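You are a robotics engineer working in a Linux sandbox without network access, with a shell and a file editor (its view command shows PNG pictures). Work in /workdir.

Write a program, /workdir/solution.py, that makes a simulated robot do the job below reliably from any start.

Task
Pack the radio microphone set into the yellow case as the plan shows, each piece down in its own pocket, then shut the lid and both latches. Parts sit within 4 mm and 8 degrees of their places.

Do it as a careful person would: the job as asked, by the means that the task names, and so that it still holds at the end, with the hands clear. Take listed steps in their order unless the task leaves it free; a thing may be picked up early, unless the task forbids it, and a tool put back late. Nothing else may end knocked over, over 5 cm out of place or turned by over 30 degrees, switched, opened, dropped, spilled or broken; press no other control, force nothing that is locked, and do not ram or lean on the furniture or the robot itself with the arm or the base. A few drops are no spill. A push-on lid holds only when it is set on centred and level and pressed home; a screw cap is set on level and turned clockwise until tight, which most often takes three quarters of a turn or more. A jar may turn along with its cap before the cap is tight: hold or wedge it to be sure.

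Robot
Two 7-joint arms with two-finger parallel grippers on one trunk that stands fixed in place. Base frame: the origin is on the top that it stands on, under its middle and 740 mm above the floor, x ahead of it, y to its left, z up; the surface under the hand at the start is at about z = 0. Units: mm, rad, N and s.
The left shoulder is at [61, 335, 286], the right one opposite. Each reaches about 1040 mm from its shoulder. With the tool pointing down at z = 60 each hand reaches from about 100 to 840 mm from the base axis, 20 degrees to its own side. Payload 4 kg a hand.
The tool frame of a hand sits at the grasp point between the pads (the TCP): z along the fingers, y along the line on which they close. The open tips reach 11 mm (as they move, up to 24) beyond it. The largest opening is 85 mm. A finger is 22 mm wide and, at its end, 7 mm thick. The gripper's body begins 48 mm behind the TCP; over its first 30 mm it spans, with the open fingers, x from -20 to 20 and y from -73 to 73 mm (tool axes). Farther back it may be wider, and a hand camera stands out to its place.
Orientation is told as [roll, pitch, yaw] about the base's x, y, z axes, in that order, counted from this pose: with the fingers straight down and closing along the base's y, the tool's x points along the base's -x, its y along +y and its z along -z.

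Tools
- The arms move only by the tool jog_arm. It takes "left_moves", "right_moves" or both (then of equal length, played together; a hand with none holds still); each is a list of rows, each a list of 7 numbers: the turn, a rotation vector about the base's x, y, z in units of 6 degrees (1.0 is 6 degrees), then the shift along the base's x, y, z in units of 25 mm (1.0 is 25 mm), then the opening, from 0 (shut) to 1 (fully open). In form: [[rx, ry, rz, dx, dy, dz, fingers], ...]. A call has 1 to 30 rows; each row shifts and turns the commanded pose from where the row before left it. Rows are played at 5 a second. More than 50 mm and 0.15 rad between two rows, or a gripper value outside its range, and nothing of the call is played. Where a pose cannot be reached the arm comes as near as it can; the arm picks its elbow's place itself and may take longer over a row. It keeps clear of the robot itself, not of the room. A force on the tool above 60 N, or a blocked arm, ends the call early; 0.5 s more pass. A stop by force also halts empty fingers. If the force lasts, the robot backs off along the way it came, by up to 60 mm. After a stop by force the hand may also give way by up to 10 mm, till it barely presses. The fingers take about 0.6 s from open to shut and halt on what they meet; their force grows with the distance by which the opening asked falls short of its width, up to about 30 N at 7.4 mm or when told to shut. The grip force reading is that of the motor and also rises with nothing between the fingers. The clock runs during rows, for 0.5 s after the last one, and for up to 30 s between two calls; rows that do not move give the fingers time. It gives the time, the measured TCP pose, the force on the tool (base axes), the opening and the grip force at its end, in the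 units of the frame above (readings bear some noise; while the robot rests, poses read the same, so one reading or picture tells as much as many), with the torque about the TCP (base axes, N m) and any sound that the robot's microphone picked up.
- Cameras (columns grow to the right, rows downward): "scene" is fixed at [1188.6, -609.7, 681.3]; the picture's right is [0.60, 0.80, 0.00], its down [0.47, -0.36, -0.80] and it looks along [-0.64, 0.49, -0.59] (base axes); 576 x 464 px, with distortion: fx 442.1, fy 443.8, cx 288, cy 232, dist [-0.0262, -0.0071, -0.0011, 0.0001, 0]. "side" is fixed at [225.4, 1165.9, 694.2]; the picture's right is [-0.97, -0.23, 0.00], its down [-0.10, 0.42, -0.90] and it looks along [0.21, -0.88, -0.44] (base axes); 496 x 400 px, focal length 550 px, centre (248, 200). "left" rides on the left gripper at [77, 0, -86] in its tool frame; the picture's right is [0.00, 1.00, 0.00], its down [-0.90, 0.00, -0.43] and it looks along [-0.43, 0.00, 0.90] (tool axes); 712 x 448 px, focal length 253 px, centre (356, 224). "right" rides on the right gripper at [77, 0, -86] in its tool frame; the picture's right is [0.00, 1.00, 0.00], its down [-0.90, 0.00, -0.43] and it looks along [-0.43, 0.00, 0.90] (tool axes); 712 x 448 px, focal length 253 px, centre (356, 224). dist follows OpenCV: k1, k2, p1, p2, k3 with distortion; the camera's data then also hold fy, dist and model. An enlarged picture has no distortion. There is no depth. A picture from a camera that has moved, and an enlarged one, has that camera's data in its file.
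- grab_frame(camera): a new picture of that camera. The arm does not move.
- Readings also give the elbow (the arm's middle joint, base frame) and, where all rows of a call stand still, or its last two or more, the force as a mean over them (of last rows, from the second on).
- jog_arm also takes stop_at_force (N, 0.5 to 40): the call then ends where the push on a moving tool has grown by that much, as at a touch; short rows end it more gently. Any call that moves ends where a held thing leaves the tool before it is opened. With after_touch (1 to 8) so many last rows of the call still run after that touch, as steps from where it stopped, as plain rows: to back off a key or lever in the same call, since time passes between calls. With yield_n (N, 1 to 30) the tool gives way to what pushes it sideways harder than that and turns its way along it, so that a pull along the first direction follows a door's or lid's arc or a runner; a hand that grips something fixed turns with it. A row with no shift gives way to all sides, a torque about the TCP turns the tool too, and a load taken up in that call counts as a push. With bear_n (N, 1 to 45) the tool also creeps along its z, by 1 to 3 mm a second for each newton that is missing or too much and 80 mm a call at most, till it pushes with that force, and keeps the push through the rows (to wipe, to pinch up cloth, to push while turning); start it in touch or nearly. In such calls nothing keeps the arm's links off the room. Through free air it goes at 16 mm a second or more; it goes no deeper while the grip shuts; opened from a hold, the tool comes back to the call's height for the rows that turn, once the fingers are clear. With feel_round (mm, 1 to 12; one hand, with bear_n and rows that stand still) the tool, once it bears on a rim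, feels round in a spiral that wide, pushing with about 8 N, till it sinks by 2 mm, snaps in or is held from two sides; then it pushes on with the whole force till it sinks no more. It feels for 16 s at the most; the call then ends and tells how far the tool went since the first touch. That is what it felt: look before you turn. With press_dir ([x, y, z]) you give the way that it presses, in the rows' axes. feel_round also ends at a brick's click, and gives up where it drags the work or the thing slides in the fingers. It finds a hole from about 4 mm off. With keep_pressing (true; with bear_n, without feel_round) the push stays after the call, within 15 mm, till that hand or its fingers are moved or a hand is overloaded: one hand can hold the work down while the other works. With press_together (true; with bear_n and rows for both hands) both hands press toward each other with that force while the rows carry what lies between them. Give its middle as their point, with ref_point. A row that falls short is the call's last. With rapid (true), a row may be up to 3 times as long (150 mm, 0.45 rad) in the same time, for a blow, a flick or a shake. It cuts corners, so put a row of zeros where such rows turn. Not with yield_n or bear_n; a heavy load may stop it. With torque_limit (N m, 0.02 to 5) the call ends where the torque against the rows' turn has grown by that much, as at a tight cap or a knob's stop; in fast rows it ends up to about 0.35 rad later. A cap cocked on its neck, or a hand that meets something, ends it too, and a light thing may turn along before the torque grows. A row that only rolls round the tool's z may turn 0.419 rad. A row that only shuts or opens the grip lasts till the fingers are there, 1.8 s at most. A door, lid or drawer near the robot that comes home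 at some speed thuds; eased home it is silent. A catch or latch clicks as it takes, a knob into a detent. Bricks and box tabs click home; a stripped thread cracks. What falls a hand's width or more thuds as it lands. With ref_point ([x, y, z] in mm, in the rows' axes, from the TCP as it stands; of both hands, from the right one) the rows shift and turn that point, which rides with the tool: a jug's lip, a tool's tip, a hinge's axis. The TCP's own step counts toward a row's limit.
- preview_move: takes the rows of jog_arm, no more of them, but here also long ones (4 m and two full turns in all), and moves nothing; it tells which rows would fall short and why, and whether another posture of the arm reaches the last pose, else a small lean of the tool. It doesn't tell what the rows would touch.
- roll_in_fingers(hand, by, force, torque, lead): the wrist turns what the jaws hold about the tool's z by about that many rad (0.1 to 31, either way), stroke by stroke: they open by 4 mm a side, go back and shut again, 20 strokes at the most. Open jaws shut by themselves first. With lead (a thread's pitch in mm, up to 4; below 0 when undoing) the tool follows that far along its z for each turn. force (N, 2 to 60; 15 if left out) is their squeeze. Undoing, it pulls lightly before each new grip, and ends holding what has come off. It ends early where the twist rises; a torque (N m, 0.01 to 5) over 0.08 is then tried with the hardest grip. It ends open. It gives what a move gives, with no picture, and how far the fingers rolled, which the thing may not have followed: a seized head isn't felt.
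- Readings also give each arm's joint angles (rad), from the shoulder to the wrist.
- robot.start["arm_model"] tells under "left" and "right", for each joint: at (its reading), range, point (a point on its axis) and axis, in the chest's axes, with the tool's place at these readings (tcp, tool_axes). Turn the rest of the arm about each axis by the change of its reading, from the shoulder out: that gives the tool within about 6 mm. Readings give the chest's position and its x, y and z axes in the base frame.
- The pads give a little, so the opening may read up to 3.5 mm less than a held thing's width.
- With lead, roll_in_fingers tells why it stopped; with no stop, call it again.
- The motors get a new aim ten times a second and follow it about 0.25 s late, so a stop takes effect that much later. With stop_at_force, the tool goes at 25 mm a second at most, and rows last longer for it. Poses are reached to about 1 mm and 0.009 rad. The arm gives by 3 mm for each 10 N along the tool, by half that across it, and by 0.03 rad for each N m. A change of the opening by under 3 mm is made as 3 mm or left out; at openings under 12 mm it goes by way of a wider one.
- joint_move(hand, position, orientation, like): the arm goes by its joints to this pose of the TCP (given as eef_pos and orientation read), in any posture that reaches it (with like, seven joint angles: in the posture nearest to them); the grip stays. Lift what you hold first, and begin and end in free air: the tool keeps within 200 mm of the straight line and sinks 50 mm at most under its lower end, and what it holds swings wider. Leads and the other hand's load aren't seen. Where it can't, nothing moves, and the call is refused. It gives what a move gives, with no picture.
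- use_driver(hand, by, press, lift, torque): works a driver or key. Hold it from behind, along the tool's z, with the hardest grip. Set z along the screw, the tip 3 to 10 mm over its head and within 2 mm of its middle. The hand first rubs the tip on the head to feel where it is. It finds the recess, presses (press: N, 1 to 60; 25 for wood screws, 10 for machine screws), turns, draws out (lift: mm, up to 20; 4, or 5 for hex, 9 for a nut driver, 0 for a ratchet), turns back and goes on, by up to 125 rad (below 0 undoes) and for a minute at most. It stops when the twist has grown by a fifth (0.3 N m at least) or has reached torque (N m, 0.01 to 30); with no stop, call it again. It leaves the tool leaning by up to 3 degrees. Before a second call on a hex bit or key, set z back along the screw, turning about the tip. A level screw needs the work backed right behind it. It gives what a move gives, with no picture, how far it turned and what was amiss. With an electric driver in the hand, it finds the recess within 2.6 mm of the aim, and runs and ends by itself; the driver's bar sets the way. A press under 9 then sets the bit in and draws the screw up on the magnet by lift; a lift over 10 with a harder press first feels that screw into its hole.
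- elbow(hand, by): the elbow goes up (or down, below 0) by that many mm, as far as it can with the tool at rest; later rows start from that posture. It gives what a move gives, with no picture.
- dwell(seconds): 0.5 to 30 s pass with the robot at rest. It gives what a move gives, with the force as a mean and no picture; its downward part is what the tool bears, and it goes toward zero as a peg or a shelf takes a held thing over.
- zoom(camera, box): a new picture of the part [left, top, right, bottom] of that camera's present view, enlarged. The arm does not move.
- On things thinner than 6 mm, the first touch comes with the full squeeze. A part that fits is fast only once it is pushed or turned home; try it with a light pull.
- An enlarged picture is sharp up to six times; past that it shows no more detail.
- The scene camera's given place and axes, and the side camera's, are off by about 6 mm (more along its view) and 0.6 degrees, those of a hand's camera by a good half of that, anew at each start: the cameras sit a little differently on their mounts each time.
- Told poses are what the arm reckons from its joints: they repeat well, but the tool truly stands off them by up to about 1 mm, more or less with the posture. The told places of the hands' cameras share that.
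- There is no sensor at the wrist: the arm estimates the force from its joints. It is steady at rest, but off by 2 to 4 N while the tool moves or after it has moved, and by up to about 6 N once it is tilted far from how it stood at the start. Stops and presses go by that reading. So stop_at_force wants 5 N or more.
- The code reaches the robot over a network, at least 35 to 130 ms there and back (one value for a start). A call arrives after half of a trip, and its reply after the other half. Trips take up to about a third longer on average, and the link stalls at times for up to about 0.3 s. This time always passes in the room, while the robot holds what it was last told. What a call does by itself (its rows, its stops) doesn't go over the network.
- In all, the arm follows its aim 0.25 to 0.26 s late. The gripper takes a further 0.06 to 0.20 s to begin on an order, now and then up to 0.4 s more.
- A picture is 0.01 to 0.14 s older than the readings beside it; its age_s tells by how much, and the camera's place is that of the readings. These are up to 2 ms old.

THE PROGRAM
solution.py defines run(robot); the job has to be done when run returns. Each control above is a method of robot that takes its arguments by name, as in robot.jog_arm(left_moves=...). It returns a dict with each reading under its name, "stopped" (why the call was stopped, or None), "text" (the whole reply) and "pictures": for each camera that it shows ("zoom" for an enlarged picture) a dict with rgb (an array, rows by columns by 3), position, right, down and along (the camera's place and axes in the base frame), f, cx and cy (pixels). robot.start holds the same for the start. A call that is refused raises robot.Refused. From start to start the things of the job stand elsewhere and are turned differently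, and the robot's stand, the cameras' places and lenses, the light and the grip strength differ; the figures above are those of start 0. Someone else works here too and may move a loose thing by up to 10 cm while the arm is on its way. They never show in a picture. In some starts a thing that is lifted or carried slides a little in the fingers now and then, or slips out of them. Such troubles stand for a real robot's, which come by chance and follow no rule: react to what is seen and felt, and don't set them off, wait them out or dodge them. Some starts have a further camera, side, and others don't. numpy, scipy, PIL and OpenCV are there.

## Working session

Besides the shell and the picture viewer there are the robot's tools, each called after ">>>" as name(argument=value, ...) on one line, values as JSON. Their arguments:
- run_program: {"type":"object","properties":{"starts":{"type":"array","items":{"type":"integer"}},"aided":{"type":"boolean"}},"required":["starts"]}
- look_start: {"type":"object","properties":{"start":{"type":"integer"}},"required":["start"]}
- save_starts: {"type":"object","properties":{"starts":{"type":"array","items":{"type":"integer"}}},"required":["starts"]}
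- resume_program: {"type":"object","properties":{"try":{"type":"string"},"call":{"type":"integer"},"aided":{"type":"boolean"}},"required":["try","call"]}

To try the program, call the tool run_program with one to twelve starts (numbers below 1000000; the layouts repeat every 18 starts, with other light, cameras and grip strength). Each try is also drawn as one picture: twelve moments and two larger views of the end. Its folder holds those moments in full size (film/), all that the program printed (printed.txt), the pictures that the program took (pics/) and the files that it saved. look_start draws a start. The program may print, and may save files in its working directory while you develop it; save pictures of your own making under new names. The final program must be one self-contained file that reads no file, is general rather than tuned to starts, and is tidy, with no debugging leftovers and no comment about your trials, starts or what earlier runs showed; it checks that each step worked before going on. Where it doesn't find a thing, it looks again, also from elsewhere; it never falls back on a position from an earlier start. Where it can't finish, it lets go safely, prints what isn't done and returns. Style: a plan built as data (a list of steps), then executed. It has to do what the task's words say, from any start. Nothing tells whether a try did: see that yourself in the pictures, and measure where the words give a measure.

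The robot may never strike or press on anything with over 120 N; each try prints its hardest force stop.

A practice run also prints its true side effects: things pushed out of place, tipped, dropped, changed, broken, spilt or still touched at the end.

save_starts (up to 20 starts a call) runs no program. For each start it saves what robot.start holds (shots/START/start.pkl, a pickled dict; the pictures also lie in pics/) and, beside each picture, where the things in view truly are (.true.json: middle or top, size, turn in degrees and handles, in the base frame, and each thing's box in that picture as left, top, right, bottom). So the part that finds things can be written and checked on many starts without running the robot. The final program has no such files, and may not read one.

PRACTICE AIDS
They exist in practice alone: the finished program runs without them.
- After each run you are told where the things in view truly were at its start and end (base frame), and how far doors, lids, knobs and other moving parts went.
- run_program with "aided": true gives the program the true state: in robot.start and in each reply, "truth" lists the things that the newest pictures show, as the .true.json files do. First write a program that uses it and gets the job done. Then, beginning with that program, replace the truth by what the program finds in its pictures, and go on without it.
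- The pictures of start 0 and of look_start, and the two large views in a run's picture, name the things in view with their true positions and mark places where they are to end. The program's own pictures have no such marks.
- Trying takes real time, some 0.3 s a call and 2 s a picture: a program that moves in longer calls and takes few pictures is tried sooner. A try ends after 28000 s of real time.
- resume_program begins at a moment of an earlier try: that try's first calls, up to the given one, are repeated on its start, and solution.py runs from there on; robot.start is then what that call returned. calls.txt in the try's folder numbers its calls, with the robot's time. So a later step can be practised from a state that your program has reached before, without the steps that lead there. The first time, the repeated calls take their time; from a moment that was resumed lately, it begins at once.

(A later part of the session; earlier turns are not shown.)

View /workdir/runs/044_start198/film.png

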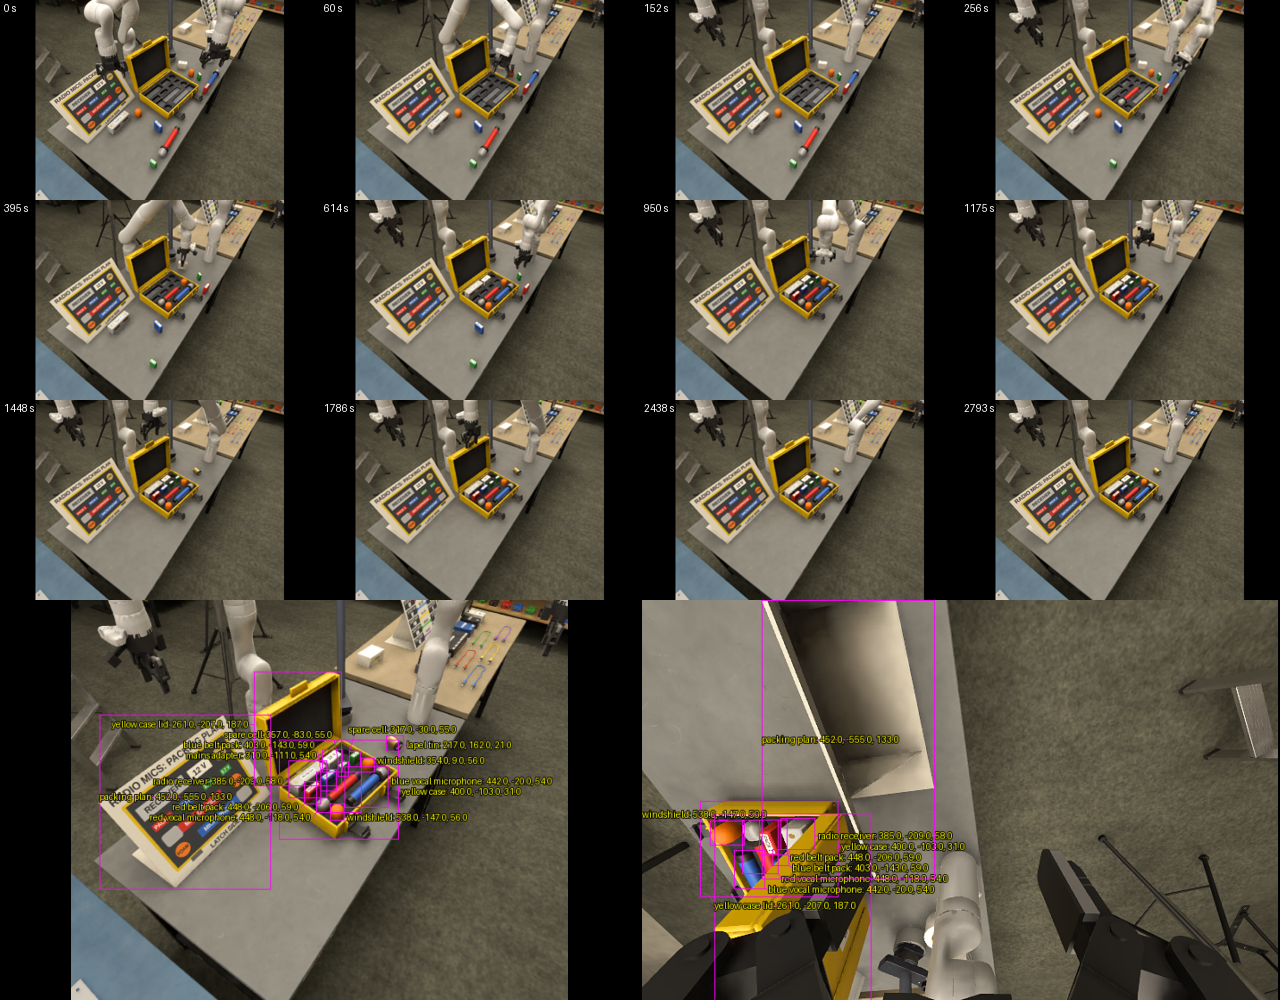

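```bash
cd /workdir && ls src; wc -l src/*; cat src/k*.py src/l*.py 2>/dev/null
```

```text
0_head.py
a_geometry.py
b_things.py
c_arm.py
d_grasps.py
e_pictures.py
f_outlines.py
g_finding.py
h_hand.py
i_workplace.py
j_packing.py
k_closing.py
l_job.py
z_plan.py
     9 src/0_head.py
   183 src/a_geometry.py
   170 src/b_things.py
   208 src/c_arm.py
   190 src/d_grasps.py
   246 src/e_pictures.py
   182 src/f_outlines.py
   231 src/g_finding.py
   175 src/h_hand.py
   362 src/i_workplace.py
   221 src/j_packing.py
   172 src/k_closing.py
   121 src/l_job.py
    39 src/z_plan.py
  2509 total
# ---------------------------------------------------------------- lid and latches

TAB_WIDTH, LATCH_WIDTH = 70.0, 36.0
LID_RESTS = (LID_OPEN, *np.radians([76, 66, 0]))    # where the lid stays by itself
LID_FALLS = np.radians(12)                          # below this it does not
LATCH_SHUT, LATCH_RAISED, LATCH_IN_REACH = np.radians([7, 15, 26])
HOLD_DOWN, MOST_PUSH = 35.0, 47.0
PAST_HOME = 18.0        # fingers that have pushed a latch this far from where they began have missed it or moved the case
HOLD_OPENING = 42.0
PUSH_LEANS = (0, 0.2, -0.2, 0.4, -0.4)


class Closer(Mover):
    """Works the lid and the latches."""

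    def over_case(self, points, side, lean):
        """The poses at points of the case frame with the fingers closing along the hinge, leaning about their tips."""
        frame = self.scene.case.frame
        angles = lean, 0, frame.yaw + side * np.pi / 2
        back = tip_reach(0) * (Frame.of_tool(np.r_[0, 0, 0, angles]).axes[:, 2] + UP)
        return [np.r_[frame(point) - back, angles] for point in points]

    def approaches(self, hand, points, opening, other_arm, touched, leans=(0,)):
        """Each way for a hand through some points: the poses that lead to the first, those at them all, and the joints at the end."""
        solids = self.scene.solids() + other_arm
        room = Space(hand.arm, [solid for solid in solids if solid.name != touched])
        for lean, side in itertools.product(leans, (1, -1)):
            path = np.array(self.over_case(points, side, lean))
            if Space(hand.arm, other_arm).gaps(path, hand_spheres(opening)).min() < 15 or room.arm_gaps(path)[0].min() < LINK_GAP:
                continue
            route = Space(hand.arm, solids).route(hand.joints, hand.aim, path[0], hand_spheres(max(opening, hand.opening)))
            if route:
                path[:, 5] = route.poses[-1][5]
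                joints = room.trace(route.joints, path)
                if joints is not None and self.cleared(hand, [*route.poses, *path[1::len(path) // 6 + 1], path[-1]]):
                    yield route.poses, path, joints

    def reach(self, points, opening, touched):
        """Takes whichever hand can follow some points to the first of them; gives the hand and its poses."""
        for hand in sorted(self.hands, key=lambda hand: hand.idle):
            for way_in, path, _ in self.approaches(hand, points, opening, self.other(hand).parked, touched):
                hand.grip = opening
                hand.go(*way_in)
                return hand, path
        raise Setback(f"no hand gets to the {touched}")

    def swing_lid(self, angle):
        """Pinches the lid's tab and leads the lid round to an angle, easing it home if that is 0."""
        case = self.scene.case
        points = [lid_frame(a)((0, -269.6, 26)) + 7 * UP for a in np.linspace(case.lid, angle, int(abs(angle - case.lid) / 0.06) + 2)]
        hand, (above, *arc, _) = self.reach([points[0] + 45 * UP, *points, points[-1] + 45 * UP], FULL_OPENING, "lid")
        touched = hand.feel(arc[0]) > 4
        if not touched:
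            hand.fingers(TAB_WIDTH - 6)
        if touched or abs(hand.opening - TAB_WIDTH) > 3:
            hand.fingers(FULL_OPENING)
            hand.back_off(above)
            attempt("see whether the lid has fallen shut", self.see_shut_case)
            raise Setback("the fingers missed the lid's tab")
        through = hand.play(arc[1:] if angle else arc[1:-2])
        if through and not angle:
            hand.rest()
            through = any(hand.feel(arc[-1], stride=2.0) < 12 for _ in range(3))
        _, y, z = case.frame.local(hand.pose[:3])
        reached = np.arctan2(z - RIM - 7, 125 - y) - np.arctan2(26, 269.6)
        case.lid = angle if through else reached * (reached > LID_FALLS)
        hand.fingers(FULL_OPENING)
        hand.back_off(shifted(hand.aim, 45 * UP))
        if not through:
            raise Setback("the lid did not go all the way")

    def see_shut_case(self):
        """Sees that the lid is shut, and where the case stands."""
        case = self.scene.case
        points = case.frame(oblong(0, 0, LID_TOP + 8, 330, 250))
        hand, _ = self.visit(points, np.ones(4), (300, 380), 400)
        frame = match_shut_case(hand.look(), case.frame)
        if frame is None:
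            raise Setback("the case does not look shut")
        case.frame, case.lid = frame, 0.0

    def shut_lid(self):
        if self.scene.case.lid > 0:
            self.swing_lid(0)
        self.see_shut_case()

    def see_latch(self, x):
        """Sees at what angle a latch stands; one that has clicked counts as shut till two looks in a row show otherwise."""
        case = self.scene.case
        points, facing = case.frame([(x, -165, 90), (x, -200, 70)]), case.frame.axes @ unit(np.array([0, -0.3, 1]))
        hand, _ = self.visit(points, np.ones(2), (200, 260), 260, facing=facing,
                             suits=lambda pose: unit(self.hands[0].eye(pose).origin - points[0]) @ facing > 0.93)
        score, angle = latch_angle(hand.look(case.frame((x, -160, 60)), 70), case.frame, x, case.latches[x])
        if score < LIKELY:
            raise Setback("the latch is not in sight")
        if min(angle, case.latches[x]) > LATCH_SHUT:
            case.clicked.discard(x)
        case.latches[x] = np.clip(angle, 0, LATCH_OPEN)

    def raise_latch(self, x):
        """Pinches an open latch and turns it up to the lid's ledge."""
        case = self.scene.case
        points = [latch_frame(x, a)((0, -17, 54)) + 12 * UP for a in np.linspace(case.latches[x], LATCH_RAISED, 10)]
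        hand, (above, *arc) = self.reach([np.r_[points[0][:2], 160], *points], LATCH_WIDTH + 20, "latch")
        hand.go(shifted(arc[0], 45 * UP))
        through = hand.feel(arc[0]) < 4
        if through:
            hand.fingers(LATCH_WIDTH - 6)
            through = abs(hand.opening - LATCH_WIDTH) < 3 and hand.play(arc[1:])
        hand.fingers(LATCH_WIDTH + 20)
        hand.back_off(np.r_[hand.aim[:2], above[2:]])
        if not through:
            raise Setback("the fingers missed the latch")

    def share_latch(self, x):
        """A way for one hand to bear on the lid, and one for the other to push a latch meanwhile."""
        height = LID_TOP + tip_reach(HOLD_OPENING)
        push = [(x, y, z) for y, z in ((-200, 160), (-200, 78), (-180, 78), (-165, 78))]
        for (along, back), holder in itertools.product(itertools.product((0.7 * x, 0.3 * x, -0.3 * x, -x), (40, 90, 0)), self.hands[::-1]):
            pusher = self.other(holder)
            press = [(along, back, height + z) for z in (40, 12, -8)]
            for hold in self.approaches(holder, press, HOLD_OPENING, pusher.parked, "lid"):
                for way in self.approaches(pusher, push, 0.0, holder.arm.solids(hold[2], HOLD_OPENING), "latch", PUSH_LEANS):
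                    return holder, hold, pusher, way
        raise Setback("the hands do not both get to the case")

    def push_home(self, pusher, touch):
        """Pushes a latch in small steps till it clicks; False if the force grows too much or the fingers stray first."""
        unloaded, inward = pusher.force, self.scene.case.frame.axes[:, 1]
        pusher.play(eased(pusher.aim, touch, 8))
        for _ in range(20):
            gone = (pusher.pose - touch)[:3]
            astray = pusher.stopped or gone[2] > 9 or gone @ inward > PAST_HOME
            if "click" in pusher.heard or astray or (unloaded - pusher.force) @ inward > MOST_PUSH:
                break
            pusher.play(np.linspace(pusher.aim, shifted(pusher.aim, 3 * inward), 3)[1:])
        return "click" in pusher.heard

    def press_latch(self, x):
        """One hand bears on the lid so that the case stays put; the other presses a raised latch till it clicks."""
        case = self.scene.case
        self.withdraw()
        holder, (holder_in, (clear, low, deep), _), pusher, (pusher_in, (above, back, touch, _), _) = self.share_latch(x)
        holder.grip, pusher.grip = HOLD_OPENING, 0.0
        holder.go(*holder_in)
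        holder.go(low, stride=15)
        pusher.go(*pusher_in)
        if pusher.feel(back) < 4 and 2 < holder.feel(deep) < 14:
            holder.bear(HOLD_DOWN, keep_pressing=True)
            if self.push_home(pusher, touch):
                case.clicked.add(x)
                case.latches[x] = 0.0
        pusher.back_off(np.r_[back[:2], pusher.pose[2], back[3:]])
        holder.back_off(clear)
        pusher.go(above, stride=25)
        self.park(pusher)
        if x not in case.clicked:
            raise Setback("the latch did not click")

    def shut_latch(self, x):
        """Shuts a latch, unless it has clicked and is still seen to be home."""
        case = self.scene.case
        self.see_shut_case()
        self.see_latch(x)
        if x not in case.clicked and case.latches[x] > LATCH_IN_REACH:
            self.raise_latch(x)
            self.see_latch(x)
        if x not in case.clicked and case.latches[x] <= LATCH_IN_REACH:
            self.press_latch(x)
            self.see_latch(x)
        if x not in case.clicked or case.latches[x] > LATCH_SHUT:
            raise Setback("the latch does not look shut")
# ---------------------------------------------------------------- the job

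class Job(Closer):
    """Decides how each pocket gets its piece."""

    def pack_directly(self, pieces, pocket, either_way=False):
        """Moves one of the pieces straight into the pocket; False if no hand can."""
        chosen = self.choose(pieces, seats(self.scene.case.frame, pocket, either_way))
        if chosen:
            self.take(*chosen)
            self.insert(chosen[0].hand, chosen[0].target, pocket)
        return bool(chosen)

    def restage(self, piece, awkward=False, lid=LID_OPEN, either_way=False):
        """Moves a piece to a free spot from which it can go on, with the lid at an angle meanwhile; False if no hand can."""
        case, solids = self.scene.case, self.scene.solids(piece)
        homes = [target for pocket in self.empty_pockets() if self.wanted[pocket] is piece.kind
                 for target in seats(case.frame, pocket, either_way)]

        def leads_on(target):
            moved = Piece(piece.kind, target.frame)
            onward = [place for place in self.places(moved) if Piece(piece.kind, place.frame).turns < moved.turns] if moved.turns else homes
            return any(transfers(hand, solids + self.other(hand).parked, moved, onward) for hand in self.hands)

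        def best():
            places = self.places(piece)
            return self.choose([piece], places, awkward, leads_on) or piece.turns > 2 and self.choose([piece], places)

        if lid != LID_OPEN:
            self.withdraw()
            case.lid = lid
            helps = best()
            case.lid = LID_OPEN
            if not helps:
                return False
            self.swing_lid(lid)
            self.withdraw()
        chosen = best()
        if chosen:
            self.take(*chosen)
            self.set_down(chosen[0].hand, chosen[0].target)
        elif lid != LID_OPEN:
            self.swing_lid(LID_OPEN)
        return bool(chosen)

    def make_room(self, piece):
        """Moves away a piece that keeps the fingers from a fallen one; False if there is none that a hand can take."""
        gaps = {other: piece.gap(other) for other in self.scene.pieces if other is not piece}
        for other in sorted((other for other in gaps if gaps[other] < 35), key=lambda other: gaps[other] + 40 * (other.kind.form == "mic")):
            pocket, other.pocket = other.pocket, None
            if self.restage(other):
                return True
            other.pocket = pocket
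        return False

    def get_ready(self):
        """Sees to it that the hands are free, the arms in a good posture, the lid wide open and all pieces known."""
        self.free_hands()
        for hand in self.hands:
            if abs(hand.joints[2]) > 0.9:
                self.park(hand)
        if self.scene.case.lid != LID_OPEN:
            self.swing_lid(LID_OPEN)
        self.survey()

    def pack(self, pocket, patient):
        """Fills a pocket; unless patient, it leaves it for later where the piece cannot go straight in."""
        case = self.scene.case
        for _ in range(10):
            self.get_ready()
            if pocket not in self.empty_pockets():
                return
            strays = [piece for piece in self.loose() if case.holds(piece.frame(piece.skin()[:, :3])).any()]
            if strays:
                if any(map(self.restage, strays)) or any(map(self.make_room, strays)):
                    continue
                raise Setback(f"no hand has room to take the fallen {strays[0].kind.name} out of the case")
            pieces = [piece for piece in self.loose() if piece.kind is self.wanted[pocket]]
            worst = max(pieces, key=lambda piece: piece.turns)
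            if worst.turns and (self.restage(worst) or patient and self.make_room(worst)):
                continue
            upright = [piece for piece in pieces if not piece.turns]
            if self.pack_directly(upright, pocket) or not patient:
                return
            if not (not worst.turns and self.restage(worst)
                    or self.pack_directly(upright, pocket, either_way=True)
                    or any(self.restage(worst, awkward, lid, either_way=True) for awkward in (False, True) for lid in LID_RESTS)):
                break
        raise Setback(f"no hand has room to move the {self.wanted[pocket].name}")

    def check_pockets(self):
        """Sees each piece in its pocket once more, and packs anew any that is out of place."""
        for pocket in self.empty_pockets():
            self.pack(pocket, True)
        if self.empty_pockets():
            raise Setback("a pocket is empty")
        unseen = self.packed()
        for _ in range(3):
            points = np.array([self.scene.case.frame(piece.seat((0, 0, piece.kind.size[2] / 2 + 3))) for piece in unseen])
            hand, _ = self.visit(points, np.ones(len(points)), (200, 300), 300)
            picture = hand.look(points.mean(0), 170)
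            if self.follow_case(hand, picture):
                unseen = [piece for piece in unseen if not self.sits(hand, picture, piece)]
            if not unseen:
                return
        for piece in unseen:
            self.lose(piece)
        raise Setback("out of place: " + ", ".join(piece.kind.name for piece in unseen))

    def undone(self):
        """What is not done of the job."""
        case = self.scene.case or Case(AHEAD)
        faults = [f"the {pocket.name} is not filled" for pocket in self.empty_pockets()]
        if case.lid > 0:
            faults.append("the lid is not shut")
        return faults + [f"the {name} latch is not shut" for name, x in LATCHES.items() if x not in case.clicked]

    def give_up(self):
        """Lets go safely of whatever the hands hold, and takes them clear."""
        attempt("free the hands", self.free_hands)
        attempt("take the hands clear", self.withdraw)
```

```bash
cd /workdir && cat dev/debug.py; awk '$2>930 && $2<1460' runs/044_start198/calls.txt | cut -c1-200 | tr '\n' ';' | cut -c1-9000
```

```text
# ================= development wrapper
import pickle as _pk, time as _time, traceback as _tb, functools as _ft
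_N={'radio receiver':RECEIVER,'mains adapter':ADAPTER,'lapel tin':TIN,'red belt pack':RED_PACK,'blue belt pack':BLUE_PACK,'spare cell':CELL,'windshield':WINDSHIELD,'red vocal microphone':RED_MIC,'blue vocal microphone':BLUE_MIC}
class _D: last=None; text=''; reply={}; cmd={}; pics=[]; truth=[]; t=0; calls=0; job=None; stack=[]
_LOG=open('log.txt','w'); _MV=open('moves.txt','w')
def _log(*a): print(f'[{_D.calls} {_D.t:.0f}s]',*a,flush=True,file=_LOG)
class _R:
    def __init__(s,r): s.r=r; s.start=r.start; s.Refused=r.Refused; _D.truth=r.start.get('truth') or []
    def __getattr__(s,n):
        f=getattr(s.r,n)
        def g(**k):
            try: d=f(**k)
            except s.r.Refused as e: _log('REFUSED',n,e); raise
            _D.text=d.get('text','').replace('\n',' '); _D.reply=d
            _D.calls+=1; _D.t=d.get('time_s',_D.t)
            if d.get('truth') and n in('grab_frame','zoom'): _D.truth=d['truth']
            if d.get('stopped') and 'as much as was asked' not in d['stopped']: _log('  STOP',n,d['stopped'][:200])
            for ln in d.get('text','').splitlines():
                if 'leant' in ln: _log('  LEAN',n,ln,_D.stack,d.get('left_joint angles'),d.get('right_joint angles')); print('LEAN',_D.calls,ln,_D.stack[-1:])
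            if d.get('heard'): _log('  HEARD',d['heard'])
            for sd in('left','right'):
                if _D.job and (h:=_D.job.hands[sd=='right']).load and h.load.kind is WINDSHIELD and sd+'_opening' in d: print(_D.calls,f'{_D.t:.1f} GRIP',n,sd,round(h.grip,1),d[sd+'_opening'],d[sd+'_gripper_force'],d[sd+'_eef_pos'],_D.stack[-1:],d.get('stopped'),file=_MV,flush=True)
                if sd+'_eef_pos' not in d: continue
                rows=k.get(sd+'_moves'); m=np.array(d[sd+'_eef_pos'])
                if rows is not None and sd in _D.cmd: _D.cmd[sd]=_D.cmd[sd]+25*np.array(rows)[:,3:6].sum(0)
                if rows is not None or k.get('hand')==sd: print(_D.calls,f'{_D.t:.1f}',n,sd,len(rows or []),'pos',m,'err',(m-_D.cmd.get(sd,m)).round(1),'open',d[sd+'_opening'],'F',d[sd+'_contact_force'],{a:b for a,b in k.items() if 'moves' not in a and n=='jog_arm'},d.get('stopped'),_D.stack[-1:],file=_MV,flush=True)
                if sd not in _D.cmd or (d.get('stopped') and rows is not None) or k.get('hand')==sd: _D.cmd[sd]=m
            return d
        return g
_look=Hand.look
def _look2(self,*a,**k):
    p=_look(self,*a,**k)
    _D.pics.append(dict(jpg=cv2.imencode('.png',p.rgb)[1],position=p.told.origin,right=p.told.axes[:,0],down=p.told.axes[:,1],along=p.told.axes[:,2],f=p.focal[0],cx=p.centre[0]+.5,cy=p.centre[1]+.5,tcp=p.tool.origin,R=p.tool.axes,opening=p.opening,cam=self.side,truth=_D.truth,tag=_D.stack[-1] if _D.stack else '',call=_D.calls,mount=(self.mount.origin,self.mount.axes),state=_state()))
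    p.index=len(_D.pics)-1
    return p
Hand.look=_look2
def _state():
    j=_D.job
    if not j: return None
    s=j.scene; F=lambda f: None if f is None else (f.origin,f.axes)
    return dict(case=F(s.case and s.case.frame),lid=s.case and s.case.lid,board=F(s.board),pieces=[(p.kind.name,F(p.frame),POCKETS.index(p.pocket) if p.pocket else None,F(p.seat)) for p in s.pieces],mounts=[F(h.mount) for h in j.hands],joints=[h.joints for h in j.hands],aims=[h.aim for h in j.hands],spots=list(j.spots))
def _vs(kind,frame):
    c=[t for t in _D.truth if _N.get(t['name']) is kind]
    if not c or frame is None: return ''
    t=min(c,key=lambda t:np.linalg.norm(frame.origin-t['centre']))
    return f"err {(frame.origin-t['centre']).round(1)} {np.degrees(wrap(frame.yaw-np.radians(t['yaw']))):.1f} tilt {t.get('tilt')}"
def _case(f):
    t=[t for t in _D.truth if t['name']=='yellow case']
    return f"case {f.origin[:2].round(1)} {np.degrees(f.yaw):.2f}"+(f" err {(f.origin-t[0]['centre'])[:2].round(1)} {np.degrees(wrap(f.yaw-np.radians(t[0]['yaw']))):.1f}" if t else '')
def _watch(owner,name,show=None,quiet=False):
    get=(lambda:owner[name]) if isinstance(owner,dict) else (lambda:getattr(owner,name))
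    try: f=get()
    except (KeyError,AttributeError): return
    def g(*a,**k):
        if a and isinstance(a[0],Workplace): _D.job=a[0]
        _D.stack.append(name); t0=_time.process_time()
        try: r=f(*a,**k)
        except Setback as e:
            if not getattr(e,'told',0): _log(name,'SETBACK',e); e.told=1
            raise
        finally: _D.stack.pop()
        m=show(r,*a,**k) if show else ''
        if m is not None and not quiet: _log(name,m,f'cpu {_time.process_time()-t0:.1f}' if _time.process_time()-t0>1.5 else '')
        return r
    owner.__setitem__(name,g) if isinstance(owner,dict) else setattr(owner,name,g)
_G=globals()
exec(open('/workdir/dev/watches.py').read())
_run=run
def run(robot):
    try:
        if 'arm_model' in robot.start: _pk.dump(robot.start,open('start.pkl','wb'))
        _run(_R(robot))
    except Exception: print(_tb.format_exc())
    finally: _pk.dump(_D.pics,open('pics.pkl','wb')); _log('END cpu',round(_time.process_time()),'pics',len(_D.pics))

def _restore(robot,run,index):
    import os
    d=_pk.load(open(f'/workdir/runs/{run}/pics.pkl','rb'))[index]; st=d['state']
    p=f'/workdir/runs/{run}/start.pkl'; robot.start=_pk.load(open(p if os.path.exists(p) else f"/workdir/shots/{run.split('start')[1]}/start.pkl",'rb')); _pk.dump(robot.start,open('start.pkl','wb'))
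    j=Job(robot); _D.job=j; r=robot.dwell(seconds=.5); _D.calls=d['call']+1; s=j.scene
    s.case=Case(Frame(*st['case'])); s.case.lid=st['lid']; s.board=Frame(*st['board'])
    for n,f,pk,se in st['pieces']:
        p=Piece(next(k for k in THE_SET if k.name==n),Frame(*f)); s.pieces.append(p)
        if pk is not None: p.pocket=POCKETS[pk]; p.seat=Frame(*se)
    j.spots=[np.array(t['centre'])*(1,1,0) for t in robot.start.get('truth') or [] if t['name'] in _N] if 'spots' not in st else st['spots']
    for h,m,a in zip(j.hands,st['mounts'],st['aims']): h.mount=Frame(*m); h.aim=a; h.read(r); h.aim=h.pose; h.grip=h.opening if h.opening<84 else 85.
    return j
562 933.9 s jog_arm;563 935.0 s dwell;564 935.0 s zoom;565 935.2 s preview_move;566 941.0 s jog_arm;567 942.1 s dwell;568 942.1 s zoom;569 942.3 s preview_move;570 948.5 s jog_arm;571 949.6 s dwell;572 949.6 s zoom;573 962.3 s preview_move;574 964.6 s jog_arm;575 965.7 s dwell;576 965.8 s grab_frame;577 966.7 s preview_move;578 972.9 s jog_arm;579 974.0 s dwell;580 974.0 s grab_frame;581 975.2 s preview_move;582 981.7 s jog_arm;583 986.7 s jog_arm;584 987.8 s dwell;585 987.9 s zoom;586 988.1 s preview_move;587 993.3 s jog_arm;588 994.4 s dwell;589 994.5 s zoom;590 994.6 s preview_move;591 1001.2 s jog_arm;592 1004.0 s jog_arm;593 1005.0 s dwell;594 1005.1 s zoom;595 1016.4 s preview_move;596 1023.0 s jog_arm;597 1029.6 s jog_arm;598 1033.2 s jog_arm;599 1034.2 s dwell;600 1034.3 s preview_move;601 1040.3 s jog_arm;602 1041.4 s dwell;603 1041.5 s grab_frame;604 1043.2 s preview_move;605 1046.6 s jog_arm;606 1047.6 s dwell;607 1047.7 s zoom;608 1047.9 s preview_move;609 1054.3 s jog_arm;610 1055.3 s dwell;611 1055.4 s zoom;612 1055.6 s preview_move;613 1062.2 s jog_arm;614 1066.4 s jog_arm;615 1067.4 s dwell;616 1067.5 s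 zoom;617 1091.5 s preview_move;618 1094.5 s jog_arm;619 1095.6 s dwell;620 1095.7 s zoom;621 1095.8 s preview_move;622 1102.4 s jog_arm;623 1106.4 s jog_arm;624 1107.5 s dwell;625 1107.5 s zoom;626 1107.7 s preview_move;627 1114.3 s jog_arm;628 1119.7 s jog_arm;629 1120.7 s dwell;630 1120.8 s zoom;631 1146.6 s preview_move;632 1152.8 s jog_arm;633 1153.9 s dwell;634 1154.0 s grab_frame;635 1155.2 s preview_move;636 1159.2 s jog_arm;637 1160.3 s dwell;638 1162.7 s joint_move;639 1162.8 s preview_move;640 1169.3 s jog_arm;641 1175.1 s jog_arm;642 1176.2 s dwell;643 1176.3 s zoom;644 1176.5 s preview_move;645 1182.0 s jog_arm;646 1183.1 s dwell;647 1183.2 s zoom;648 1192.7 s preview_move;649 1199.5 s jog_arm;650 1203.5 s jog_arm;651 1204.5 s dwell;652 1206.9 s joint_move;653 1224.7 s preview_move;654 1224.8 s preview_move;655 1231.3 s jog_arm;656 1232.3 s dwell;657 1234.9 s jog_arm;658 1236.0 s dwell;659 1237.7 s jog_arm;660 1238.8 s dwell;661 1244.9 s jog_arm;662 1246.0 s dwell;663 1249.7 s jog_arm;664 1250.7 s jog_arm;665 1251.7 s dwell;666 1252.9 s jog_arm;667 1254.0 s dwell;668 1254.1 s preview_move;669 1259.5 s jog_arm;670 1260.5 s dwell;671 1264.3 s joint_move;672 1269.6 s preview_move;673 1276.2 s jog_arm;674 1280.0 s jog_arm;675 1281.1 s dwell;676 1281.1 s grab_frame;677 1282.0 s jog_arm;678 1283.1 s dwell;679 1285.7 s jog_arm;680 1286.7 s dwell;681 1288.4 s jog_arm;682 1289.5 s dwell;683 1291.3 s jog_arm;684 1292.3 s dwell;685 1292.5 s preview_move;686 1297.7 s jog_arm;687 1298.8 s dwell;688 1298.8 s grab_frame;689 1299.8 s jog_arm;690 1300.8 s dwell;691 1306.2 s jog_arm;692 1307.2 s jog_arm;693 1308.3 s dwell;694 1309.9 s jog_arm;695 1311.0 s dwell;696 1311.1 s preview_move;697 1317.1 s jog_arm;698 1318.2 s dwell;699 1320.7 s jog_arm;700 1321.8 s dwell;701 1323.3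 s jog_arm;702 1324.4 s dwell;703 1330.5 s jog_arm;704 1331.5 s jog_arm;705 1332.5 s dwell;706 1333.7 s jog_arm;707 1334.8 s dwell;708 1334.9 s preview_move;709 1340.9 s jog_arm;710 1342.0 s dwell;711 1346.6 s joint_move;712 1346.7 s preview_move;713 1353.1 s jog_arm;714 1354.2 s dwell;715 1356.6 s jog_arm;716 1357.6 s dwell;717 1358.8 s jog_arm;718 1359.9 s dwell;719 1360.9 s jog_arm;720 1362.0 s dwell;721 1363.1 s jog_arm;722 1364.2 s dwell;723 1364.3 s preview_move;724 1366.9 s jog_arm;725 1368.0 s dwell;726 1368.1 s grab_frame;727 1368.3 s preview_move;728 1374.1 s jog_arm;729 1375.2 s dwell;730 1375.3 s preview_move;731 1381.9 s jog_arm;732 1382.9 s dwell;733 1385.5 s jog_arm;734 1386.6 s dwell;735 1387.8 s jog_arm;736 1388.8 s dwell;737 1390.0 s jog_arm;738 1391.1 s dwell;739 1392.3 s jog_arm;740 1393.3 s dwell;741 1393.5 s preview_move;742 1395.9 s jog_arm;743 1397.0 s dwell;744 1397.0 s grab_frame;745 1397.2 s preview_move;746 1402.5 s jog_arm;747 1403.6 s dwell;748 1403.7 s preview_move;749 1409.7 s jog_arm;750 1410.8 s dwell;751 1413.4 s jog_arm;752 1414.5 s dwell;753 1415.6 s jog_arm;754 1416.7 s dwell;755 1417.9 s jog_arm;756 1419.0 s dwell;757 1420.2 s jog_arm;758 1421.2 s dwell;759 1421.3 s preview_move;760 1424.5 s jog_arm;761 1425.6 s dwell;762 1425.7 s grab_frame;763 1425.9 s preview_move;764 1430.8 s jog_arm;765 1431.8 s dwell;766 1432.0 s preview_move;767 1438.1 s jog_arm;768 1439.2 s dwell;769 1441.5 s jog_arm;770 1442.6 s dwell;771 1443.8 s jog_arm;772 1444.9 s dwell;773 1445.9 s jog_arm;774 1446.9 s dwell;775 1448.1 s jog_arm;776 1449.2 s dwell;777 1449.3 s preview_move;778 1451.5 s jog_arm;779 1452.6 s dwell;780 1452.7 s grab_frame;781 1452.8 s preview_move;782 1457.9 s jog_arm;783 1459.0 s dwell;784 1459.1 s preview_move;
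```

```bash
cd /workdir && cat src/i_workplace.py
```

```text
# ---------------------------------------------------------------- getting about and looking round

SAFE_HEIGHT = 400.0     # above the open lid and the plan
HIGH_UP = (SAFE_HEIGHT - 15, SAFE_HEIGHT + 30)
AHEAD = Frame((400, 0, 0))  # the middle of what the hands reach
BEHIND = -40.0          # no hand goes farther back than this to look
SEARCH_RADIUS = 720.0   # how far from the case pieces are looked for
FALL_REACH = 250.0      # how far from where it was last seen a piece may lie fallen


class Workplace:
    """The two hands and what they have seen. One hand works while the other is parked."""

    def __init__(self, robot):
        self.robot = robot
        self.hands = [Hand(robot, side) for side in ("left", "right")]
        self.scene = Scene()
        self.wanted = {pocket: pocket.kinds[0] for pocket in POCKETS}
        self.spots = []     # places on the table where pieces have stood
        self.lost = []      # where pieces were last seen that are now missing
        self.unrest = 0     # the setbacks since a piece last went in; they vary the choice of grasp and place
        self.dice = np.random.default_rng(1)

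    def other(self, hand):
        return self.hands[hand is self.hands[0]]

    def solids(self, hand, without=None):
        other = self.other(hand)
        return self.scene.solids(without) + other.arm.solids(other.joints, other.opening)

    def blockers(self, hand, without=None):
        """What can hide something from a hand's camera; its load has a margin, lest its outline pass for an edge behind it."""
        load = Piece(hand.load.kind, hand.tool @ hand.held).solids() if hand.load else []
        return Solids(self.solids(hand, without or hand.load) + hand.arm.solids(hand.joints, hand.opening)[:3]
                      + [solid._replace(half=solid.half + 3) for solid in load])

    def travel(self, hand, goal):
        """Takes a hand, with what it holds, to a pose by a clear route."""
        load = hand.load
        spheres = load_spheres(load, hand.held, hand.opening) if load else hand_spheres(max(hand.opening, hand.grip))
        route = Space(hand.arm, self.solids(hand, load)).route(hand.joints, hand.aim, goal, spheres, bool(load), approved=hand.can)
        if route is None:
            raise Setback(f"the {hand.side} hand has no clear way")
        hand.go(*route.poses, stride=34.0 if load else ROW_SHIFT)

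    def swing_out(self, hand):
        """Raises a hand above everything, and brings its arm by the joints to where it parks."""
        reach = hand.aim[:2] - hand.arm.shoulder[:2]
        high = np.r_[hand.arm.shoulder[:2] + reach * min(1, 440 / np.linalg.norm(reach)), SAFE_HEIGHT + 50, hand.aim[3:]]
        for goal in (np.r_[hand.aim[:2], max(hand.aim[2], SAFE_HEIGHT - 20), hand.aim[3:]], high):
            hand.play(eased(hand.aim, goal, ROW_SHIFT))
            hand.aim = hand.pose
        if hand.pose[2] < SAFE_HEIGHT - 30 or not hand.jump(shifted(hand.park, 60 * UP)):
            raise Setback(f"the {hand.side} arm cannot take up its working posture")
        hand.go(np.r_[hand.park[:5], hand.aim[5]])

    def raise_hands(self):
        for hand in self.hands:
            if not hand.idle:
                self.swing_out(hand)

    def park(self, hand):
        """Takes a hand out of the way, and its arm back into the posture with the elbow on top."""
        if not hand.idle and not attempt("park a hand", self.travel, hand, hand.park):
            hand.feel(shifted(hand.aim, np.clip(hand.aim[2] - 300, -100, 0) * hand.tool.axes[:, 2]))
            hand.aim = hand.pose
            if not attempt("park a hand", self.travel, hand, hand.park):
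                self.swing_out(hand)
        if np.abs(hand.joints - hand.arm.posture(hand.park)).max() > 0.4:
            hand.jump(hand.park)

    def withdraw(self):
        for hand in self.hands:
            self.park(hand)

    def cleared(self, hand, poses):
        """Parks the other hand; whether this one can then go through some poses."""
        self.park(self.other(hand))
        return hand.can(poses)

    def visit(self, points, worth, heights, near, hands=None, facing=UP, suits=lambda pose: True):
        """Takes a hand to where it best sees these points; gives the hand and how well it sees each."""
        options = []
        for hand in hands or self.hands:
            solids = self.scene.solids() + self.other(hand).parked
            space, blockers = Space(hand.arm, solids), Solids([*solids, hand.arm.base])
            count = 700
            aims = points[self.dice.choice(len(points), count, p=worth / worth.sum())]
            height = self.dice.uniform(*heights, count)
            poses = np.c_[aims[:, :2] + facing[:2] * height[:, None] + self.dice.normal(0, 0.4, (count, 2)) * height[:, None], height,
                          np.zeros(count), self.dice.uniform(-0.45, 0.5, count), self.dice.uniform(-np.pi, np.pi, count)]
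            links, stretch = space.arm_gaps(poses)
            handy = (links > 25) & (stretch > 260) & (stretch < 700) & (poses[:, 0] > BEHIND)
            poses = poses[handy & np.array([suits(pose) for pose in poses])][:130]
            for pose in poses[space.gaps(poses, hand_spheres(FULL_OPENING)) > 35] if len(poses) else []:
                shares = hand.shares(pose, points, facing, near, blockers)
                gain = shares @ worth / (1 + np.linalg.norm(pose[:3] - hand.aim[:3]) / 3000)
                options.append((gain, hand, pose, shares, space))
        for gain, hand, pose, shares, space in sorted(options, key=lambda option: -option[0])[:15]:
            route = gain > 0 and space.route(hand.joints, hand.aim, pose, hand_spheres(FULL_OPENING), detours=25 * bool(self.scene.board))
            if route and self.cleared(hand, route.poses):
                hand.grip = FULL_OPENING
                hand.go(*route.poses)
                return hand, shares
        raise Setback("no hand gets a view of the place")

    def empty_pockets(self):
        return [pocket for pocket in POCKETS if all(piece.pocket is not pocket for piece in self.scene.pieces)]

    def packed(self):
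        return [piece for piece in self.scene.pieces if piece.pocket]

    def loose(self):
        return [piece for piece in self.scene.pieces if not piece.pocket]

    def missing(self):
        """The kinds of piece that are neither packed nor seen on the table."""
        kinds = list(THE_SET)
        for piece in self.scene.pieces:
            kinds.remove(piece.kind)
        return kinds

    def lose(self, piece):
        """Forgets where a piece is, so that it is looked for anew."""
        self.scene.pieces.remove(piece)
        self.lost.append(piece.frame.origin)

    def see_case(self, hand, picture, reach):
        """Fits the open case to a picture; False if it does not show within that reach of where it was."""
        case = self.scene.case
        frame, found = refine(picture, open_case_edges(self.empty_pockets()), case.frame, (reach / 2, reach / 2, 0.7, 0.003, 0.003, reach / 300),
                              self.blockers(hand), reaches=np.geomspace(reach, 1, 4))
        if found.support < 0.5 - 4 / max(found.count, 1):
            return False
        case.frame = Frame.flat(*frame.origin[:2], frame.yaw)
        return True

    def hunt_case(self, hand, picture, reach, swing):
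        """Finds the open case in a picture though it has been shifted and turned; False if it does not show."""
        case = self.scene.case
        before = case.frame
        case.frame = locate([picture], case_marks(), before, reach, swing)[1]
        frames = [case.frame @ Frame.flat(0, 0, yaw) for yaw in np.radians(np.arange(-4, 4.1, 1))]
        case.frame = search([picture], open_case_edges(self.empty_pockets()), frames, 15, 3, self.blockers(hand))[0][1]
        if self.see_case(hand, picture, 6):
            return True
        case.frame = before
        return False

    def overviews(self):
        """The first picture of every camera, and new ones of the fixed cameras."""
        shots = self.robot.start["pictures"]
        fixed = [name for name in shots if name not in ("left", "right")]
        return [*(hand.first_picture for hand in self.hands), *(Picture(shots[name]) for name in fixed),
                *(Picture(self.robot.grab_frame(camera=name)["pictures"][name]) for name in fixed)]

    def find_case(self):
        """Goes over the places where the overviews seem to show the case, till it is seen from above."""
        guesses = [locate([picture], case_marks(), AHEAD, 800) for picture in self.overviews()]
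        for _, frame in sorted(guesses, key=lambda guess: -guess[0]):
            self.scene.case = Case(frame)
            points = frame([(pocket.x, pocket.y, FOAM_TOP) for pocket in POCKETS])
            hand, _ = self.visit(points, np.ones(len(points)), HIGH_UP, 450)
            if self.hunt_case(hand, hand.look(), 250, np.pi):
                return
        raise Setback("the case is not in sight")

    def find_plan(self):
        """Finds the plan's board in the overviews, or else by looking round from high up."""
        pictures, ring, unseen = self.overviews(), circle(*self.scene.case.frame.origin[:2], 130, 450), np.ones(40)
        for _ in range(8):
            found = max((match_plan(picture, AHEAD, 900) for picture in pictures), key=lambda option: option.score)
            if found.score > FAINT:
                self.scene.board = found.frame
                return
            hand, shares = self.visit(ring, unseen, HIGH_UP, 600)
            pictures, unseen = [hand.look()], unseen * (1 - 0.7 * shares)
        raise Setback("the plan is not in sight")

    def calibrate_cameras(self):
        """Finds how each hand's camera truly sits, from views of the empty case."""
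        case = self.scene.case
        points = case.frame([(pocket.x, pocket.y, FOAM_TOP) for pocket in POCKETS])
        pictures = {}
        for hand in sorted(self.hands, key=lambda hand: np.linalg.norm(hand.aim[:3] - case.frame.origin)):
            yaws = []
            for heights in ((250, 330), (150, 200), (150, 200)):
                self.visit(points, np.ones(len(points)), heights, 260, [hand],
                           suits=lambda pose: all(abs(wrap(pose[5] - yaw)) > 1.2 for yaw in yaws))
                yaws.append(hand.aim[5])
                pictures.setdefault(hand, []).append(hand.look(points.mean(0), 170))
        frame, mounts, found = calibrate(case.frame, list(pictures.values()))
        if found.support < 0.72 - 0.08 * self.unrest:
            self.find_case()
            raise Setback("the views of the case do not agree")
        case.frame = frame
        for hand, mount in zip(pictures, mounts):
            hand.mount = mount

    def read_plan(self):
        """Reads from the plan which of two like pieces goes where."""
        pairs = [pocket for pocket in POCKETS if len(pocket.kinds) > 1]
        sheet = sheet_frame(self.scene.board)
        points = self.scene.board(np.concatenate([patch(pocket) for pocket in POCKETS]))
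        hand, _ = self.visit(points + 6 * sheet.axes[:, 2], np.ones(len(points)), (250, SAFE_HEIGHT), 500, facing=sheet.axes[:, 2])
        picture = hand.look(points.mean(0), 250)
        score, board, _ = match_plan(picture, self.scene.board, 200)
        if score < FAINT:
            self.find_plan()
            raise Setback("the plan is not where it seemed to be")
        self.scene.board = board
        for pocket in pairs:
            pixels = picture.project(board(patch(pocket)))
            self.wanted[pocket] = max(pocket.kinds, key=lambda kind: sample(picture.channel(kind.tint), pixels).mean())
        if len({self.wanted[pocket] for pocket in pairs}) < len(pairs):
            raise Setback("the plan cannot be read")

    def notice(self, hand, picture):
        """Takes a closer look at whatever in a picture could be a missing piece that stands on the table."""
        for tint in ("red", "blue", "green", "orange", "gold", "pale"):
            for point in hints(picture, tint):
                kinds = {kind for kind in self.missing() if kind.tint == tint or kind is TIN and tint == "pale"}
                blockers = self.blockers(hand)
                if np.linalg.norm(point - self.scene.case.frame.origin) > SEARCH_RADIUS:
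                    continue
                if blockers.clearance(point[None, None], 0)[0] < 6 or blockers.hide(picture.camera.origin, point[None])[0]:
                    continue
                guesses = [(match(picture, kind, point, 30 if kind.size[0] > 100 else 20, blockers), kind)
                           for kind in kinds if kind.text or not self.lost]
                for guess, kind in sorted(guesses, key=lambda pair: -pair[0].score):
                    if guess.score > LIKELY + 0.1 * (tint == "pale") and guess.shown > 0.75 and self.identify(hand, kind, guess.frame):
                        break

    def identify(self, hand, kind, guess):
        """Keeps a piece if an enlarged picture shows it where it is guessed to be; its print tells which way round it is."""
        picture = hand.look(guess.origin, max(kind.size) / 2 + 25)
        found = match(picture, kind, guess.origin, 12, self.blockers(hand))
        ahead, back = read_label(picture, kind, found.frame) if kind.text else (1, 0)
        if found.score < (SURE if kind.text else BEYOND_DOUBT) or found.shown < 0.75 or max(ahead, back) < LEGIBLE:
            return False
        self.scene.pieces.append(Piece(kind, found.frame @ Frame.flat(0, 0, np.pi * (back > ahead))))
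        self.spots += [found.frame.origin * (1, 1, 0)] * (not self.lost)
        return True

    def notice_fallen(self, picture, inspected):
        """Inspects the patches in a picture that could be a lost piece."""
        eye, known = picture.camera.origin, Solids(self.scene.solids())

        def resting(point):
            """Where a piece that shows in the direction of a point would lie on what is behind it."""
            ray = point + np.outer(np.arange(-130, 130, 4), unit(point - eye))
            return ray[max(np.argmax(known.hide(eye, ray)) - 7, 0)]

        for kind in set(self.missing()):
            alike = [solid for piece in self.scene.pieces if kind.tint in ("pale", piece.kind.tint) for solid in piece.solids()]
            if kind is TIN:
                alike += [solid for solid in self.scene.case.solids() if solid.name != "foam"]
            reach = FALL_REACH if kind.form == "box" else SEARCH_RADIUS
            points = [resting(point) for point in hints(picture, kind.tint, alike + board_solids(self.scene.board))
                      if any(np.linalg.norm((point - last)[:2]) < reach for last in self.lost)]
            for point in points[:3]:
                if kind in self.missing() and all(other is not kind or np.linalg.norm(point - place) > 20 for other, place in inspected):
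                    inspected.append((kind, point))
                    self.inspect(kind, point)

    def look_round(self, point, radius):
        """Enlarged pictures of a ball from up to three sides."""
        pictures = []
        for bearing in self.scene.case.frame.yaw + np.radians([-90, 0, 180, 90]):
            facing = turn(yaw=bearing) @ unit(np.array([0.7, 0, 1]))
            try:
                hand, _ = self.visit(point[None] + 15 * UP, np.ones(1), (190, 260), 260, facing=facing,
                                     suits=lambda pose: unit(self.hands[0].eye(pose).origin - point) @ facing > 0.92)
            except Setback:
                continue
            pictures.append(hand.look(point, radius))
            if len(pictures) == 3:
                break
        return pictures

    def inspect(self, kind, point):
        """Keeps a piece that lies near a point in whatever way, and gives up on those that it has pushed aside."""
        pictures = self.look_round(point, max(kind.size) / 2 + 45)
        if len(pictures) < 2:
            return
        known, movable = self.scene.solids(), {other.kind.name for other in self.loose()} - {kind.name}
        found = match_fallen(pictures, kind, point, known, movable)
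        if FAINT < found.score < BEYOND_DOUBT:
            found = max(found, match_fallen(pictures, kind, found.frame.origin, known, movable), key=lambda option: option.score)
        if found.score < (SURE + BEYOND_DOUBT) / 2:
            return
        piece = Piece(kind, oriented(pictures, kind, found.frame))
        if not piece.turns:
            piece.frame = standing(kind, piece.frame.origin, piece.frame.yaw)
        for other in self.loose():
            if piece.gap(other) < -7:
                self.lose(other)
        self.scene.pieces.append(piece)

    def count_in(self, piece):
        """Counts a loose piece as packed if it lies in its pocket."""
        local, axis = self.scene.case.frame.inverse() @ piece.frame, 0 if piece.kind.form == "mic" else 2
        for pocket in self.empty_pockets():
            place = seat(pocket)
            if self.wanted[pocket] is piece.kind and is_seated(local, place) and local.axes[:, axis] @ place.axes[:, axis] > 0.995:
                piece.pocket, piece.seat = pocket, Frame(place.origin, local.axes)

    def sweep(self, around, reach, heights, views):
        """Looks over a part of the table, from where it shows most that is not yet seen, till no piece is missing."""
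        steps = np.linspace(-reach, reach, 31)
        cells = np.array([(around[0] + x, around[1] + y, 40) for x in steps for y in steps if np.hypot(x, y) < reach])
        cells[self.scene.case.holds(cells) & bool(self.lost), 2] = CARRY_BOTTOM
        unseen, inspected = np.exp(-2 * (np.linalg.norm((cells - around)[:, :2], axis=1) / reach) ** 2), []
        for _ in range(views):
            if not self.missing():
                return
            gaps = Solids(self.scene.solids()[1:]).clearance(cells[:, None], 0, far=500)
            hand, shares = self.visit(cells, unseen * (gaps > 15) * np.exp(-(gaps / 200) ** 2) + 1e-9, heights, heights[1] + 30)
            picture = hand.look()
            self.notice(hand, picture)
            if self.lost:
                self.notice_fallen(picture, inspected)
            unseen = unseen * (1 - 0.9 * shares)

    def survey(self):
        """Looks for the missing pieces: first where they were last seen, then all over the table."""
        for last in self.lost[::-1]:
            self.sweep(last, FALL_REACH, (200, 300), 3)
        self.sweep(self.scene.case.frame.origin, SEARCH_RADIUS, (230, SAFE_HEIGHT), 8)
        missing = self.missing()
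        if missing:
            # a microphone that was seen back to front would cover its neighbour, so these are looked for anew
            self.scene.pieces = [piece for piece in self.scene.pieces if piece.pocket or piece.kind.form != "mic"]
            raise Setback("not found: " + ", ".join(kind.name for kind in missing))
        self.lost = []
        for piece in self.loose():
            self.count_in(piece)

    def track(self, hand, picture, piece):
        """Follows a loose piece in a picture; gives how far it has moved, or None if it does not show near where it was."""
        blockers = self.blockers(hand, piece)
        start = search([picture], piece_edges(piece.kind), [piece.frame], 9, 3, blockers)[0][1]
        found = settle([picture], piece.kind, start, blockers)
        moved = np.linalg.norm(found.frame.origin - piece.frame.origin)
        if found.score < (FAINT if moved < 3 else SURE):
            return None
        piece.frame = found.frame
        return moved

    def review(self, hand, wanted):
        """Looks anew at the wanted piece under a hand, and at the loose ones around it."""
        picture, changed = hand.look(), []
        for piece in self.loose():
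            shown = judge(picture, piece_edges(piece.kind), piece.frame, self.blockers(hand, piece)).shown
            if piece is wanted or shown > 0.55 and np.linalg.norm(piece.frame.origin - picture.camera.origin) < 330:
                moved = self.track(hand, picture, piece)
                if moved is None and (piece is wanted or shown > 0.8):
                    self.lose(piece)
                if piece not in self.scene.pieces or moved and moved > 8:
                    changed.append(piece.kind.name)
        if changed:
            raise Setback("not where it was: " + ", ".join(changed))
```

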